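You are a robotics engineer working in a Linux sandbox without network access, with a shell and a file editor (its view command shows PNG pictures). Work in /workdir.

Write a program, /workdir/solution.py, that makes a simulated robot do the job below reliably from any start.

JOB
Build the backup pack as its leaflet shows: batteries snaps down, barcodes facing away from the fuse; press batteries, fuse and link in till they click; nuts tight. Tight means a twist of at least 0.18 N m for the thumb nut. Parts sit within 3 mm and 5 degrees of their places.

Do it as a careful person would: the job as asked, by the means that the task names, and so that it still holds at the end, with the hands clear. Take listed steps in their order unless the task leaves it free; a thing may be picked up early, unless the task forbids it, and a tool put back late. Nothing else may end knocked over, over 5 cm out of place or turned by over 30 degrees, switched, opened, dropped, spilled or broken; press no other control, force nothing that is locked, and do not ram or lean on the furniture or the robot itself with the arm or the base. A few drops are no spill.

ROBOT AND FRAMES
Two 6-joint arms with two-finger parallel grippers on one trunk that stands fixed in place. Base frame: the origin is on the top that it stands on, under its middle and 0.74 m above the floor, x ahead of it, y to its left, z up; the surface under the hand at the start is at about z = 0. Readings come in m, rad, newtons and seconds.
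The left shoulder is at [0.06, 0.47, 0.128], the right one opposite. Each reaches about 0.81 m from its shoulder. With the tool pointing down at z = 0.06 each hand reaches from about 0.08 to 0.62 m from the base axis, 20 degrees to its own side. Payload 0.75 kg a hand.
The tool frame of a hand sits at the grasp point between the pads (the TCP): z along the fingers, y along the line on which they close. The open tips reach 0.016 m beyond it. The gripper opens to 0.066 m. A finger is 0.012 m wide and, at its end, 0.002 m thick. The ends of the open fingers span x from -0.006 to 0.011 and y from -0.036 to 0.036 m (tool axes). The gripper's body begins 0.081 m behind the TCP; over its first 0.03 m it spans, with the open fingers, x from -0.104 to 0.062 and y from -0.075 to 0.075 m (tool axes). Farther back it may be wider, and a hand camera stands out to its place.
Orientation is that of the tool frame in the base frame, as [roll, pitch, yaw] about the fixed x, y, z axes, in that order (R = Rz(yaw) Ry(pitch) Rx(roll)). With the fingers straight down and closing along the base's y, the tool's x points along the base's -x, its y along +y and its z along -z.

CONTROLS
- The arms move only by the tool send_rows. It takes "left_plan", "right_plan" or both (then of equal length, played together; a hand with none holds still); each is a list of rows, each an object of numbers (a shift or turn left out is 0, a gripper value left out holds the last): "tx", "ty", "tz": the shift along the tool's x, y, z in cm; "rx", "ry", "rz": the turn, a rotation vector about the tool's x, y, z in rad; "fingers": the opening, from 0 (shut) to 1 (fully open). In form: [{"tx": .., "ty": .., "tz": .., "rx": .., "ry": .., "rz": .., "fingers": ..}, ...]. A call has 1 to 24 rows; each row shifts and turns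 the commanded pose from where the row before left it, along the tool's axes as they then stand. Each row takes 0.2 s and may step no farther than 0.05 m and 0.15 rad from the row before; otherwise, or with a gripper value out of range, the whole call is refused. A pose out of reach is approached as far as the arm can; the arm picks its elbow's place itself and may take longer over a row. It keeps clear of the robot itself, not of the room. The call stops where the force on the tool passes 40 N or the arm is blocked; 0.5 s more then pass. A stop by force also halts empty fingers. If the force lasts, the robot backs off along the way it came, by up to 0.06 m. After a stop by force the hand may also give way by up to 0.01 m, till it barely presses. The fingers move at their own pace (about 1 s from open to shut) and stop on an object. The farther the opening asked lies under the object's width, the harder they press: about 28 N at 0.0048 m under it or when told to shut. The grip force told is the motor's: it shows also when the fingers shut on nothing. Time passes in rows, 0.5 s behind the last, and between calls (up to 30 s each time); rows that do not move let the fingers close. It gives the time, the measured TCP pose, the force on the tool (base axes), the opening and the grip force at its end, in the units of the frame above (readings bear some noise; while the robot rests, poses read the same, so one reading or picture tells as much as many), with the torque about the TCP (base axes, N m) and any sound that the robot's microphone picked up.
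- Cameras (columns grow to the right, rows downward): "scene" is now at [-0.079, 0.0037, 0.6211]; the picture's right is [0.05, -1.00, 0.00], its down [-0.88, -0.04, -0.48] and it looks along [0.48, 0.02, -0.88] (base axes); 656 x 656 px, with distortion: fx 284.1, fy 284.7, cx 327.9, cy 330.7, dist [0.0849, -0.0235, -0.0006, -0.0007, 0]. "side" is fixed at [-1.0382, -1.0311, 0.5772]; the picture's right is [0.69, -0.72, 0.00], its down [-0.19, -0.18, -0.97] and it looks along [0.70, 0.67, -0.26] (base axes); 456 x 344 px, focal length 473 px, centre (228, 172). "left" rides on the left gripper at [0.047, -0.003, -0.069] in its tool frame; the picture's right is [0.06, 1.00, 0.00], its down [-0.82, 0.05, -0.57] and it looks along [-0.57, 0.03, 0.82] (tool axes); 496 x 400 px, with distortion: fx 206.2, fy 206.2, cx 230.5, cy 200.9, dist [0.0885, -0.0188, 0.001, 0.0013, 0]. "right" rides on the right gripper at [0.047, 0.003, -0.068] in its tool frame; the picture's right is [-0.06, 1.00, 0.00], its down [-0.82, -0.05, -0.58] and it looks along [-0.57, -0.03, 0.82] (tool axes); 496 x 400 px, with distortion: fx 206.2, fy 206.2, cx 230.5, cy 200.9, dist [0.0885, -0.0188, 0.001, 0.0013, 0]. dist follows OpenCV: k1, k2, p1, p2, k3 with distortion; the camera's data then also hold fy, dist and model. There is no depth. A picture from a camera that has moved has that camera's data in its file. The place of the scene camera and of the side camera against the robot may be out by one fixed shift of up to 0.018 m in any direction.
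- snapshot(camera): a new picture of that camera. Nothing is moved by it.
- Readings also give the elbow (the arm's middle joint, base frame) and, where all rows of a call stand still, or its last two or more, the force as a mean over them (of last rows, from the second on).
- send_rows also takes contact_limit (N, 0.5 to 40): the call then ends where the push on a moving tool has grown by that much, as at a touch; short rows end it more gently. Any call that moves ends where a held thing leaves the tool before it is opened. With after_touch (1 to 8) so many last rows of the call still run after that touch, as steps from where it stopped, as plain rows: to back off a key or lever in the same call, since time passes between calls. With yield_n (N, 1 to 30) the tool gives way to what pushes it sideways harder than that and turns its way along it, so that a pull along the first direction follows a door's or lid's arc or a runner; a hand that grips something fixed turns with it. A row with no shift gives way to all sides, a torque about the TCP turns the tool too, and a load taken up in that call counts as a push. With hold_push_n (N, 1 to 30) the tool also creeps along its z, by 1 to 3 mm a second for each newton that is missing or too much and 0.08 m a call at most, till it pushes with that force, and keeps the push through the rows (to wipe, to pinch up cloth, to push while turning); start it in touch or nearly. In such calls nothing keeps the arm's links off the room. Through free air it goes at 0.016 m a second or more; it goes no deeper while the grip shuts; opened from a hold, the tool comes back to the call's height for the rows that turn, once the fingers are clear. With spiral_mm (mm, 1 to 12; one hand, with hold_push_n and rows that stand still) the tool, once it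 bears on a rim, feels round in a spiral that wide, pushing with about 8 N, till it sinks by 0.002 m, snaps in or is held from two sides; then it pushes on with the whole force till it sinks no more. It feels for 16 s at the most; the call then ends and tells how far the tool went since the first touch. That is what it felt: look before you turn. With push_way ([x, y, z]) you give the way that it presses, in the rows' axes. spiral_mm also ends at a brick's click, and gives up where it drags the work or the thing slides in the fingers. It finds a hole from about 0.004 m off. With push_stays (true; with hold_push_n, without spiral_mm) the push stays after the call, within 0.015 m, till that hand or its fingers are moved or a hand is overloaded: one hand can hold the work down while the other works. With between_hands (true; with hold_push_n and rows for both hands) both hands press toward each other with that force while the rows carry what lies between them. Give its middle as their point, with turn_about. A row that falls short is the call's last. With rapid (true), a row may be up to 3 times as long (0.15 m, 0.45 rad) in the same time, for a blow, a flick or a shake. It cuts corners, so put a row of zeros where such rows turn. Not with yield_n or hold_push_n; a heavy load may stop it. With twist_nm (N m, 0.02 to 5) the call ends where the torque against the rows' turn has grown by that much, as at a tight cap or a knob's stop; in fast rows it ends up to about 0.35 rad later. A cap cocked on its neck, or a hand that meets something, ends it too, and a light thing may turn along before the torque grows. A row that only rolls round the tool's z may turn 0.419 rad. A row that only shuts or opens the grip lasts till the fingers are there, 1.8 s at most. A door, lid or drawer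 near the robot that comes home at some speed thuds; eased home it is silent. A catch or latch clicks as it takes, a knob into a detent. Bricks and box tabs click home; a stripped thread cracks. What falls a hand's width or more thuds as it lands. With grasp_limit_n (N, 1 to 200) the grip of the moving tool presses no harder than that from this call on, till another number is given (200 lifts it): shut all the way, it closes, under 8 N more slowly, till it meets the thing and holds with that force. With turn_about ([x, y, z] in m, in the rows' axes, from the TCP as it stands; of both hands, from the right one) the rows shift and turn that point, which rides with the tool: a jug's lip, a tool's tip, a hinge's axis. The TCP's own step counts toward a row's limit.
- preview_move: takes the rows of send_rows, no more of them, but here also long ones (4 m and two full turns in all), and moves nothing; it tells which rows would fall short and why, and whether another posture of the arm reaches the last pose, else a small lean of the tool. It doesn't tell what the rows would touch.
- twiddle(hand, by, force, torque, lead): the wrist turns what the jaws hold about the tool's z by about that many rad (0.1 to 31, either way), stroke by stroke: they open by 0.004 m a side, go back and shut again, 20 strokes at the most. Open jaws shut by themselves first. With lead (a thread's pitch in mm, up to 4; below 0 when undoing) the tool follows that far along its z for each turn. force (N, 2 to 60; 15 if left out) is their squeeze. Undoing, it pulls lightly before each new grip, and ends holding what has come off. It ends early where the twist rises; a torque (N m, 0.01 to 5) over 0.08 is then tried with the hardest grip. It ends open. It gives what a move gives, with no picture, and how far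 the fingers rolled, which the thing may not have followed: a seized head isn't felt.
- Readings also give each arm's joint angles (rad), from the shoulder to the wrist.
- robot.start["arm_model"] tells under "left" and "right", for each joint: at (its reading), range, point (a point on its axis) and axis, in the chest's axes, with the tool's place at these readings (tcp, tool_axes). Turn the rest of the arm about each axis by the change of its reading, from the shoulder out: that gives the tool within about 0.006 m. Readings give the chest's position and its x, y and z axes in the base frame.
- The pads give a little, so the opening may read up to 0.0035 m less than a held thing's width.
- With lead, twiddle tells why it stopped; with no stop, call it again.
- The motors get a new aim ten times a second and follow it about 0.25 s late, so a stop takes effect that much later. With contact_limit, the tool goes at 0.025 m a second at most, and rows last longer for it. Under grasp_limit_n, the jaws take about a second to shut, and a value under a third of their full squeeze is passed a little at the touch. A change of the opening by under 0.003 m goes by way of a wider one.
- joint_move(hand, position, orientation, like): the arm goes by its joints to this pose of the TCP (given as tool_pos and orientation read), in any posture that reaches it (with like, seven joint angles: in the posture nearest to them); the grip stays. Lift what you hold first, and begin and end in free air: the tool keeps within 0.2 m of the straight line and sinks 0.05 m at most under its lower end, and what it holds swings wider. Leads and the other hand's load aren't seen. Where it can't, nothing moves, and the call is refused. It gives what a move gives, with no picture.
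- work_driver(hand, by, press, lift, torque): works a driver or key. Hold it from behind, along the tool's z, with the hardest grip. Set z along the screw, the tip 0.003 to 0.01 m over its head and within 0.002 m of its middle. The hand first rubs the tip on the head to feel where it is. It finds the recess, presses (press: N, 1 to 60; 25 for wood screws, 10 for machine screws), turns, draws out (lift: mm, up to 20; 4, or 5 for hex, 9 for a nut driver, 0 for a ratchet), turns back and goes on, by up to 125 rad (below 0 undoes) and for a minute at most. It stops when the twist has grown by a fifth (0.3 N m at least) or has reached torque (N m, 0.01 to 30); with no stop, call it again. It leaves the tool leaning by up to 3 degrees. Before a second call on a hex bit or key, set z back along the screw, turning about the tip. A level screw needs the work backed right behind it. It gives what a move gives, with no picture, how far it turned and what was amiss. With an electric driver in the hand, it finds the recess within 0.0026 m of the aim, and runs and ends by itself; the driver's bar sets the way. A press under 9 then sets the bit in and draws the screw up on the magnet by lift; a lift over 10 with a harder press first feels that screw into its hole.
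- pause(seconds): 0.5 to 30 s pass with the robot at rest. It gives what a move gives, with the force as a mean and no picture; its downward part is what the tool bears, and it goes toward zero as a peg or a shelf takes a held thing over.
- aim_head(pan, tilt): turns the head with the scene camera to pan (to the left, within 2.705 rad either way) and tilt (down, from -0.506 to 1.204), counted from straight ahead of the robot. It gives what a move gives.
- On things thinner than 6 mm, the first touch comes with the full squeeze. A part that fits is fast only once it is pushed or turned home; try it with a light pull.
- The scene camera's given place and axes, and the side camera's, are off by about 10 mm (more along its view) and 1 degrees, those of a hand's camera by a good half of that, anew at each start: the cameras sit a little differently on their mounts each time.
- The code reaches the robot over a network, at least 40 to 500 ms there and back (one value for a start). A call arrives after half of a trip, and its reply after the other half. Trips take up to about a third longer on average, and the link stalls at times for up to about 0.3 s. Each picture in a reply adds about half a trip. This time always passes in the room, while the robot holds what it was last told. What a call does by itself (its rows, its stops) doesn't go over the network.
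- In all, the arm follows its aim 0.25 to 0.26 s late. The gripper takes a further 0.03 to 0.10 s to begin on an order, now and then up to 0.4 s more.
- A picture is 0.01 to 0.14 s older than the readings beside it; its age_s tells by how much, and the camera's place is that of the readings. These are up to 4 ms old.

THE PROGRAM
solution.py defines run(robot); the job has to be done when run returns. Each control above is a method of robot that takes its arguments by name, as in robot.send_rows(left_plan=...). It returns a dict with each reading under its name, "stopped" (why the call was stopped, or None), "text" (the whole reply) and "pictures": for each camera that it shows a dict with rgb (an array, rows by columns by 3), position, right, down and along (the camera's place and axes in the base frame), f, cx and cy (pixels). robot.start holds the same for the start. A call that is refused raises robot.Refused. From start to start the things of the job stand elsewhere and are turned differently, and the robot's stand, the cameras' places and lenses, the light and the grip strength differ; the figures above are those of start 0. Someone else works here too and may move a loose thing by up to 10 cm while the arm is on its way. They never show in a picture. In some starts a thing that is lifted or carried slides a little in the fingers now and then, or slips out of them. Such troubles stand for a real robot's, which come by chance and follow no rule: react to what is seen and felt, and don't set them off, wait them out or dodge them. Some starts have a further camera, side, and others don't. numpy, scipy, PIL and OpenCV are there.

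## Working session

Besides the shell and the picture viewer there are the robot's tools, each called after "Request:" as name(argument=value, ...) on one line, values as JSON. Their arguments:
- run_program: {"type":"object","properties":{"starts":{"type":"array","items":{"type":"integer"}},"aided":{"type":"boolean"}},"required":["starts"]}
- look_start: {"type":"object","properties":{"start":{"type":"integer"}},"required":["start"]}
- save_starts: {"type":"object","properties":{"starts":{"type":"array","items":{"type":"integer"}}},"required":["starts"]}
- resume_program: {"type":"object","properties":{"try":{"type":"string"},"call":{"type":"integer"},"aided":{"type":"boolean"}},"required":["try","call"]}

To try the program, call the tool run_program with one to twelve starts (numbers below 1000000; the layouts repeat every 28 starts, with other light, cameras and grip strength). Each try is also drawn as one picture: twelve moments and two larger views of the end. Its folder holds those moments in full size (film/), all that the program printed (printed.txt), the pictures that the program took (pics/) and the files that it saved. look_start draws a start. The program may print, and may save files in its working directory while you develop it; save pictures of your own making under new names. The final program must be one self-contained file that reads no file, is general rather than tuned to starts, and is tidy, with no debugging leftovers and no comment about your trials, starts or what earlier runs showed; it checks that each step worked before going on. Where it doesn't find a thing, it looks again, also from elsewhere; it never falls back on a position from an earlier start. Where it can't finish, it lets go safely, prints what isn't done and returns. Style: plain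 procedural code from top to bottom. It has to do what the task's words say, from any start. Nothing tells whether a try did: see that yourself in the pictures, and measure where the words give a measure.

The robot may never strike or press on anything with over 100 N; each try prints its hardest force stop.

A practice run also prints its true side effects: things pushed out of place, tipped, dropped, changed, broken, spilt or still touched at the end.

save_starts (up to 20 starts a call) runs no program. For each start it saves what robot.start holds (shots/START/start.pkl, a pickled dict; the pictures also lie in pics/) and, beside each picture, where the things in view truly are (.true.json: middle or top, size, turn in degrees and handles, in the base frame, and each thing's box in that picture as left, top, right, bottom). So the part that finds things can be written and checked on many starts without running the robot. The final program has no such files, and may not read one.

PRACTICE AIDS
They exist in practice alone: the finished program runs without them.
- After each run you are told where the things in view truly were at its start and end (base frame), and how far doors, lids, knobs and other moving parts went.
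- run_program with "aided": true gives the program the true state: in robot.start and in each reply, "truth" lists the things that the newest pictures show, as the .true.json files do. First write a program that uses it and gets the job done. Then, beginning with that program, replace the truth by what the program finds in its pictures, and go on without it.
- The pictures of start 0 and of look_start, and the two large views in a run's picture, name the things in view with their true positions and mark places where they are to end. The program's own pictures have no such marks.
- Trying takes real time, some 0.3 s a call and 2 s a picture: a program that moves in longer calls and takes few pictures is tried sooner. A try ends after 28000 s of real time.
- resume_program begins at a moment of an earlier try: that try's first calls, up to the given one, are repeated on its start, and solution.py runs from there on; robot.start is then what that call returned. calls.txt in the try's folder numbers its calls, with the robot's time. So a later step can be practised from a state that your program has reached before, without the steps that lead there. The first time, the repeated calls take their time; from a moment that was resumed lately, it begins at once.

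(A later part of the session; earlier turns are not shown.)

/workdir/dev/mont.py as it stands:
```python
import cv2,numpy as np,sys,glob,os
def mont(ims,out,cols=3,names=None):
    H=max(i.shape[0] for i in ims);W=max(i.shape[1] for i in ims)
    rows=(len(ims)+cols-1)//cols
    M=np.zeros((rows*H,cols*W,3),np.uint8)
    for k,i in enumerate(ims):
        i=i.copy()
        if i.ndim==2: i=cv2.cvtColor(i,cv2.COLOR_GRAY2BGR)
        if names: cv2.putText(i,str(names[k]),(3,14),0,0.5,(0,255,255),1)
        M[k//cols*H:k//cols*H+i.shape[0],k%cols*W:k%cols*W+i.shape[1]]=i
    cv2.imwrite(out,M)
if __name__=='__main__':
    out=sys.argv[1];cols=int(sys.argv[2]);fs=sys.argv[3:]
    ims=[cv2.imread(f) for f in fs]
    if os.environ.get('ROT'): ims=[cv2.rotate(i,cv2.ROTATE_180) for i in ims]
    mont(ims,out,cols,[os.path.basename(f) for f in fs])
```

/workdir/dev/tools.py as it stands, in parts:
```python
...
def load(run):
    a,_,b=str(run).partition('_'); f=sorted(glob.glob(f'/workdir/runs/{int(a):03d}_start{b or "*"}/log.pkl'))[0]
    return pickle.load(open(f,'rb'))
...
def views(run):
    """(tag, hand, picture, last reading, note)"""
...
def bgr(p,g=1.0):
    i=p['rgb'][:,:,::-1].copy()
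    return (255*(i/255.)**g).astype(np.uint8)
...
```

View /workdir/tmp/m.png

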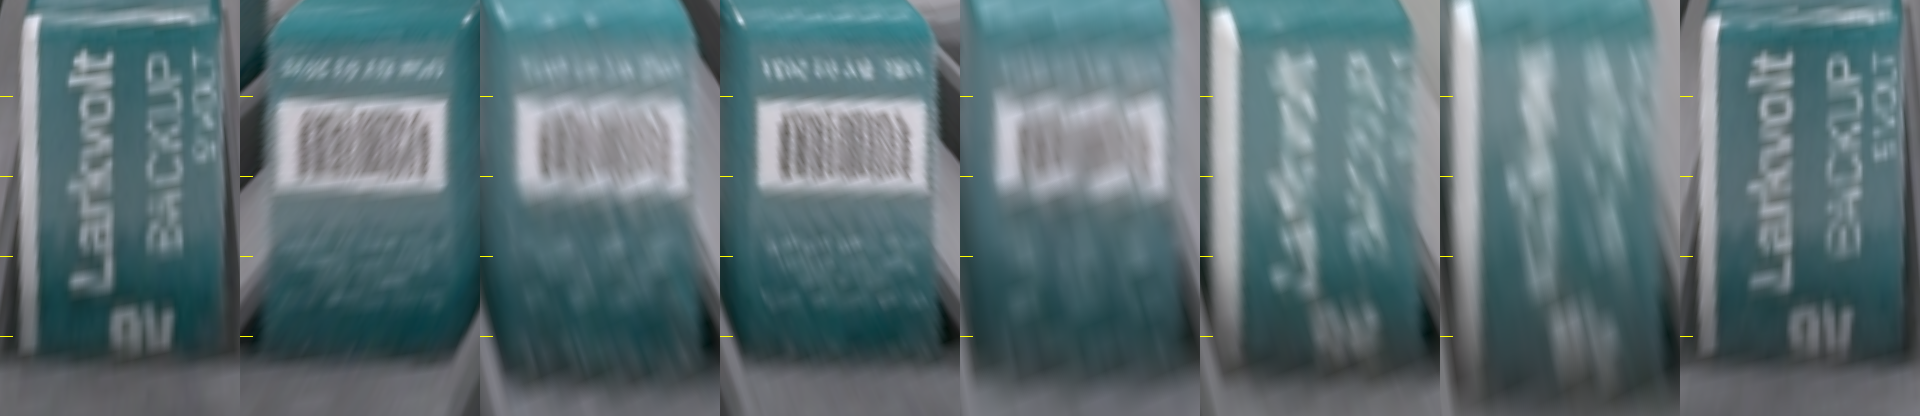

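```bash
cd /workdir && python3 - <<'EOF'
import sys; sys.path.insert(0,'/workdir/dev')
from tools import *
V=[v for v in views('5_4') if v[1]=='right']
for i,v in enumerate(V): print(i,v[0],v[3]['right_tool_pos'],v[3]['right_grip_width'])
sel=[v for v in V if v[3]['right_tool_pos'][1]<-0.12 and v[3]['right_tool_pos'][2]<0.12][:6]
mont([cv2.rotate(cv2.resize(bgr(v[2],0.7),None,fx=1.3,fy=1.3),cv2.ROTATE_180) for v in sel],'tmp/m.png',3)
EOF
```

```text
0 fingers [0.2807, -0.2771, 0.0854] 0.0657
1 fingers [0.2803, -0.2769, 0.0851] 0.0502
2 fingers [0.2796, -0.2781, 0.0831] 0.0332
3 fingers [0.2794, -0.2791, 0.0829] 0.0168
4 fingers [0.2794, -0.2791, 0.0829] 0.0002
5 fingers [0.2793, -0.2791, 0.0828] 0.066
6 clamp [0.1635, -0.2378, 0.1451] 0.066
7 clamp [0.136, -0.2328, 0.1151] 0.066
8 clamp [0.1739, -0.2326, 0.0846] 0.066
9 clamp [0.1154, -0.1778, 0.0807] 0.066
10 clamp [0.1145, -0.2708, 0.072] 0.066
11 clamp [0.1325, -0.237, 0.0894] 0.066
12 clamp [0.142, -0.2172, 0.0896] 0.066
13 clamp [0.1429, -0.2174, 0.0969] 0.066
14 clamp [0.1444, -0.232, 0.1017] 0.066
15 clamp [0.1617, -0.2365, 0.1101] 0.066
16 base [0.1727, -0.0469, 0.1409] 0.066
17 base [0.1718, 0.0037, 0.1508] 0.066
18 base [0.1823, 0.0046, 0.1128] 0.066
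19 base [0.1842, -0.0328, 0.1059] 0.066
20 base [0.1729, -0.0164, 0.1113] 0.066
21 base [0.1636, 0.0041, 0.1109] 0.066
22 base [0.132, 0.033, 0.0715] 0.066
23 base [0.1311, -0.0204, 0.0657] 0.066
24 base [0.1907, 0.0039, 0.0809] 0.066
25 base [0.1905, 0.0053, 0.1174] 0.066
```

View /workdir/tmp/m.png

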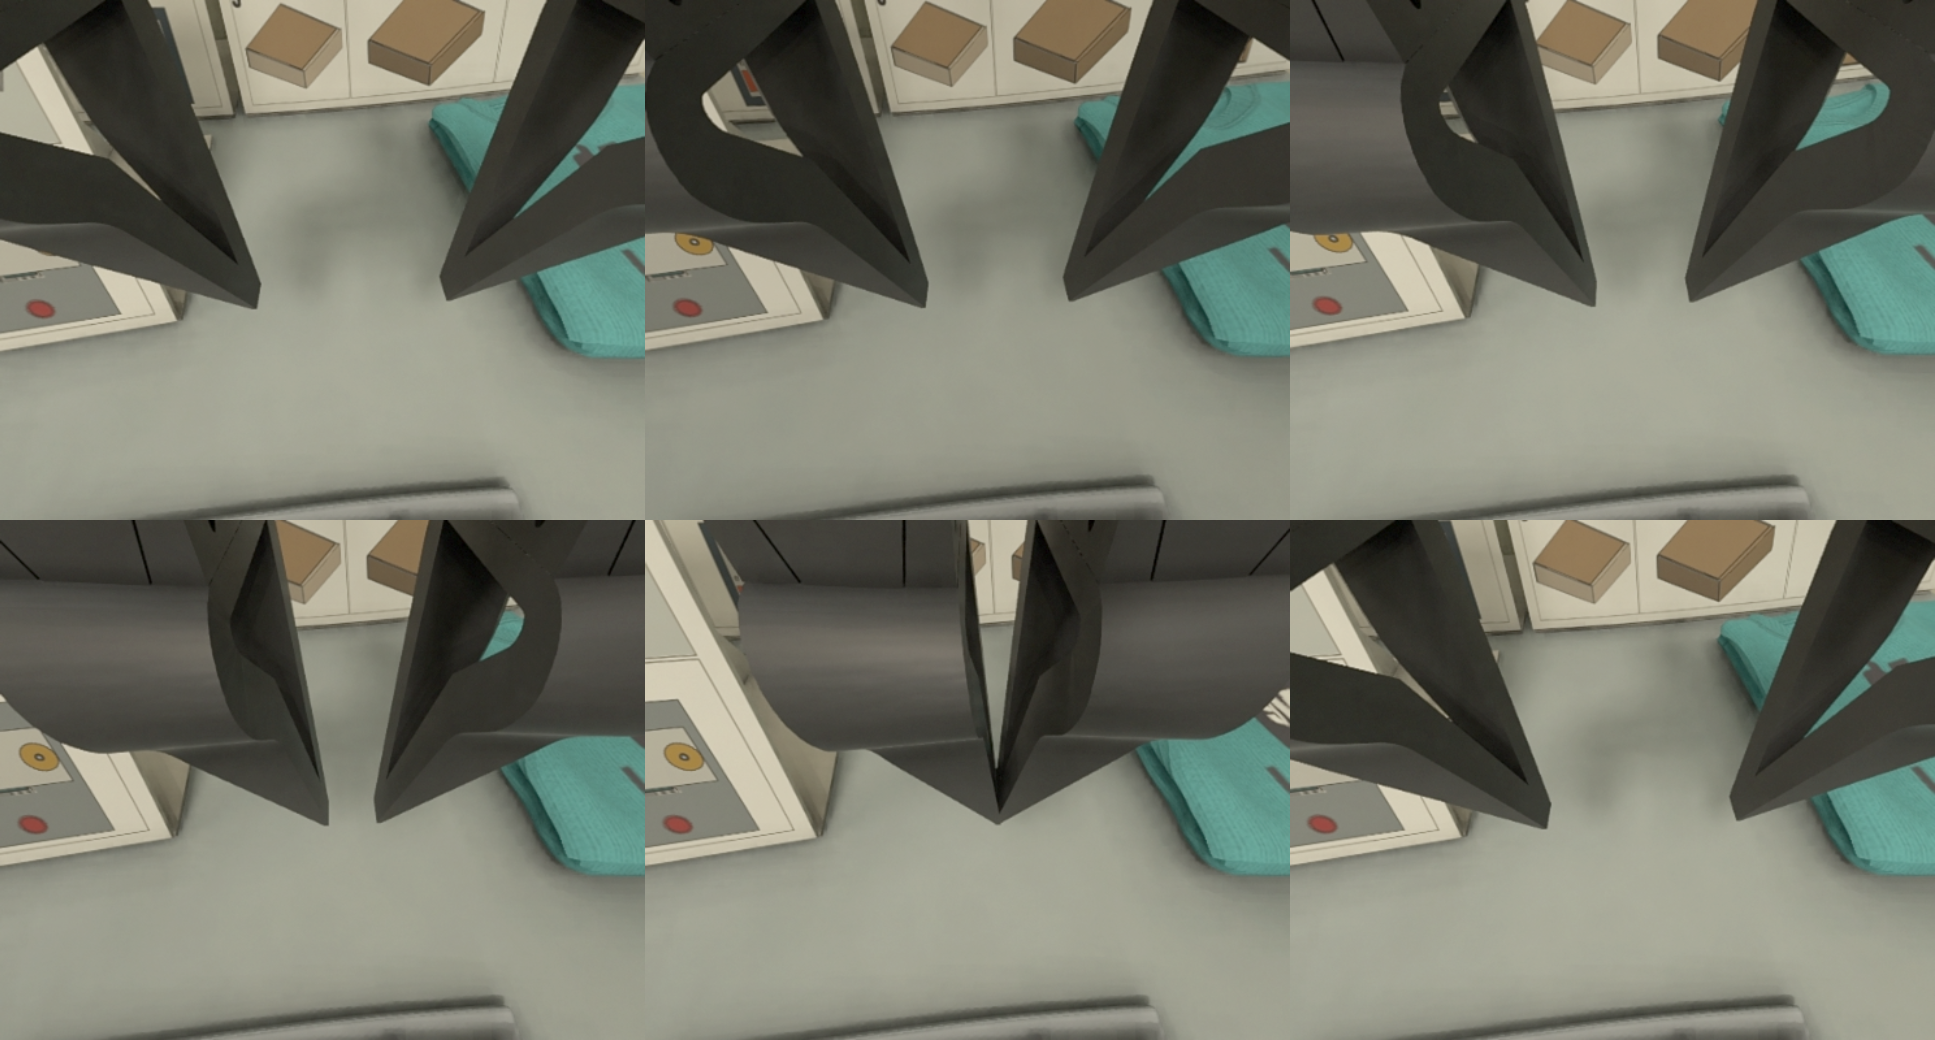

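```bash
cd /workdir && python3 - <<'EOF'
import sys; sys.path.insert(0,'/workdir/dev')
from tools import *
V=[v for v in views('5_4') if v[1]=='right']
sel=[V[i] for i in(8,9,10,13)]
mont([cv2.rotate(cv2.resize(bgr(v[2],0.7),None,fx=1.4,fy=1.4),cv2.ROTATE_180) for v in sel],'tmp/m.png',2)
EOF
```

```text
(no output)
```

View /workdir/tmp/m.png

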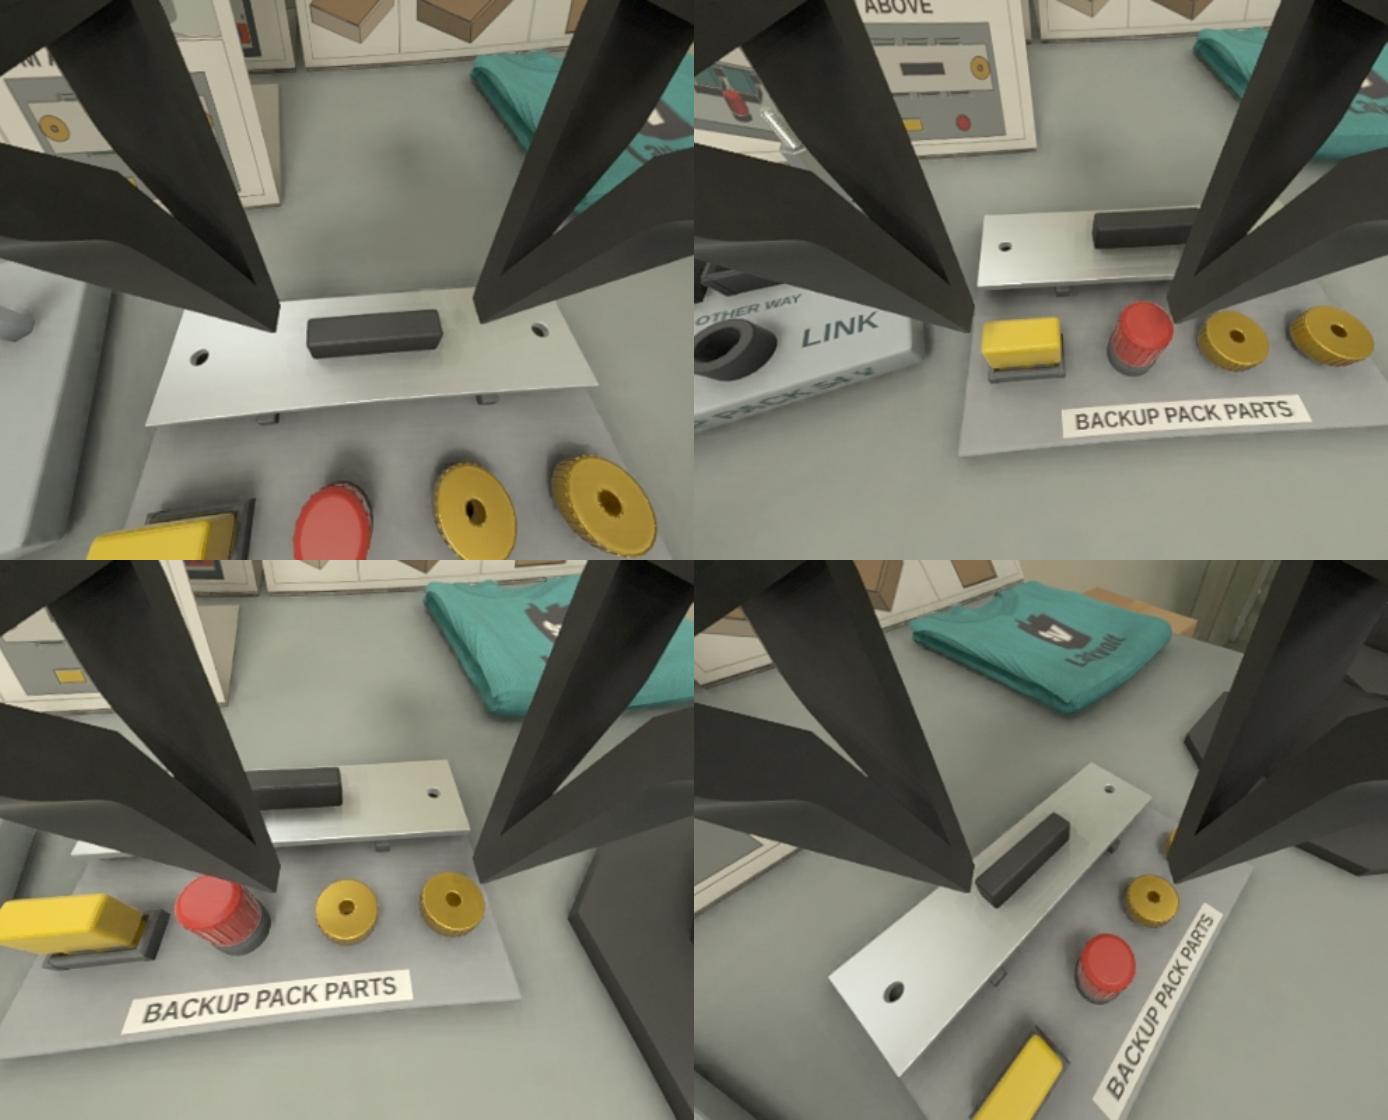

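```bash
cd /workdir && python3 - <<'EOF'
import pickle,numpy as np
for s in range(28):
    r=pickle.load(open(f'shots/{s}/start.pkl','rb'))
    print(s,r['left_tool_pos'],np.round(r['left_orientation'],1),r['right_tool_pos'],np.round(r['right_orientation'],1),r['head pan, tilt'],r['left_grip_width'],list(r['pictures']))
EOF
```

```text
0 [0.4016, 0.388, 0.2472] [ 3.1 -0.   3.1] [0.2872, 0.0024, 0.215] [-3.1 -0.  -3.1] [0.045, 1.07] 0.0661 ['scene', 'right', 'left', 'side']
1 [0.3533, 0.3468, 0.3018] [ 3.1 -0.   3.1] [0.3453, -0.0618, 0.2155] [-3.1 -0.  -3.1] [0.003, 1.201] 0.0659 ['scene', 'right', 'left', 'side']
2 [0.3833, 0.3824, 0.2645] [ 3.1 -0.   3.1] [0.2864, -0.0159, 0.2152] [-3.1 -0.  -3.1] [0.01, 1.105] 0.0662 ['scene', 'right', 'left', 'side']
3 [0.3098, 0.2814, 0.2907] [ 3.1 -0.   3.1] [0.2862, -0.0186, 0.2157] [-3.1 -0.  -3.1] [0.04, 1.157] 0.0661 ['scene', 'right', 'left', 'side']
4 [0.3118, 0.2799, 0.3068] [ 3.1 -0.   3.1] [0.2875, -0.0092, 0.2147] [-3.1 -0.  -3.1] [0.035, 1.201] 0.0661 ['scene', 'right', 'left', 'side']
5 [0.425, 0.3452, 0.2172] [ 3.1 -0.   3.1] [0.3514, -0.0299, 0.2173] [-3.1 -0.  -3.1] [0.012, 1.182] 0.066 ['scene', 'right', 'left', 'side']
6 [0.3538, 0.3363, 0.2517] [ 3.1 -0.   3.1] [0.2874, -0.0066, 0.2156] [-3.1 -0.  -3.1] [0.012, 1.161] 0.0662 ['scene', 'right', 'left', 'side']
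7 [0.3842, 0.3279, 0.2628] [ 3.1 -0.   3.1] [0.2857, -0.0334, 0.2445] [-3.1 -0.  -3.1] [0.026, 1.107] 0.0662 ['scene', 'right', 'left', 'side']
8 [0.3769, 0.3527, 0.2543] [ 3.1 -0.  -3.1] [0.3417, -0.0803, 0.2158] [-3.1 -0.  -3.1] [-0.005, 1.145] 0.0661 ['scene', 'right', 'left', 'side']
9 [0.2693, 0.2308, 0.3348] [ 3.1 -0.   3.1] [0.2875, -0.0092, 0.2151] [-3.1 -0.  -3.1] [0.017, 1.108] 0.0661 ['scene', 'right', 'left', 'side']
10 [0.3907, 0.4177, 0.2935] [ 3.1 -0.   3.1] [0.2873, -0.0141, 0.2154] [-3.1 -0.  -3.1] [0.08, 1.005] 0.0659 ['scene', 'right', 'left', 'side']
11 [0.3477, 0.4631, 0.2527] [ 3.1 -0.   3.1] [0.3954, -0.4687, 0.2445] [ 3.1 -0.   3.1] [0.082, 1.045] 0.066 ['scene', 'right', 'left', 'side']
12 [0.2793, 0.3128, 0.3334] [ 3.1 -0.   3.1] [0.3945, -0.4689, 0.2023] [-3.1 -0.   3.1] [0.124, 1.058] 0.066 ['scene', 'right', 'left', 'side']
13 [0.3376, 0.3524, 0.3039] [ 3.1 -0.   3.1] [0.3497, -0.0279, 0.2175] [-3.1 -0.  -3.1] [-0.017, 1.201] 0.0663 ['scene', 'right', 'left', 'side']
14 [0.3501, 0.354, 0.2987] [ 3.1 -0.  -3.1] [0.3469, -0.0538, 0.2157] [-3.1 -0.  -3.1] [-0.026, 0.984] 0.0661 ['scene', 'right', 'left', 'side']
15 [0.2846, 0.3538, 0.2642] [ 3.1 -0.   3.1] [0.3948, -0.4695, 0.2021] [-3.1 -0.   3.1] [0.023, 0.988] 0.066 ['scene', 'right', 'left', 'side']
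16 [0.4387, 0.3528, 0.2177] [ 3.1 -0.   3.1] [0.2865, -0.0152, 0.215] [-3.1 -0.  -3.1] [0.007, 1.201] 0.0659 ['scene', 'right', 'left', 'side']
17 [0.3779, 0.2959, 0.2567] [ 3.1 -0.   3.1] [0.2876, -0.0077, 0.2148] [-3.1 -0.  -3.1] [0.054, 1.182] 0.0659 ['scene', 'right', 'left', 'side']
18 [0.2742, 0.3171, 0.3368] [ 3.1 -0.   3.1] [0.3946, -0.4699, 0.2024] [-3.1 -0.  -3.1] [0.051, 1.201] 0.0657 ['scene', 'right', 'left', 'side']
19 [0.3777, 0.283, 0.2482] [ 3.1 -0.   3.1] [0.2867, -0.028, 0.261] [-3.1 -0.  -3.1] [0.089, 1.059] 0.066 ['scene', 'right', 'left', 'side']
20 [0.3087, 0.4103, 0.2825] [ 3.1 -0.  -3.1] [0.3963, -0.4697, 0.2747] [-3.1 -0.  -3.1] [0.04, 1.201] 0.066 ['scene', 'right', 'left', 'side']
21 [0.2913, 0.3011, 0.3439] [ 3.1 -0.   3.1] [0.2846, -0.0381, 0.2369] [-3.1 -0.  -3.1] [0.047, 1.201] 0.0659 ['scene', 'right', 'left', 'side']
22 [0.3011, 0.3435, 0.338] [ 3.1 -0.   3.1] [0.287, -0.0204, 0.2156] [-3.1 -0.  -3.1] [0.014, 1.134] 0.0661 ['scene', 'right', 'left', 'side']
23 [0.294, 0.3706, 0.3303] [ 3.1 -0.  -3.1] [0.3508, -0.0296, 0.2146] [-3.1 -0.  -3.1] [0.056, 1.08] 0.066 ['scene', 'right', 'left', 'side']
24 [0.3285, 0.2594, 0.2743] [ 3.1 -0.   3.1] [0.3503, -0.0273, 0.2153] [-3.1 -0.  -3.1] [-0.016, 1.129] 0.0657 ['scene', 'right', 'left', 'side']
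25 [0.3102, 0.282, 0.3385] [ 3.1 -0.   3.1] [0.3948, -0.4707, 0.2019] [-3.1 -0.  -3.1] [0.065, 0.969] 0.0658 ['scene', 'right', 'left', 'side']
26 [0.3267, 0.4241, 0.3271] [ 3.1 -0.  -3.1] [0.3948, -0.4692, 0.2025] [ 3.1 -0.  -3.1] [0.051, 1.183] 0.066 ['scene', 'right', 'left', 'side']
27 [0.3224, 0.2675, 0.2675] [ 3.1 -0.   3.1] [0.3443, -0.0666, 0.2154] [-3.1 -0.  -3.1] [0.044, 0.97] 0.0661 ['scene', 'right', 'left', 'side']
```

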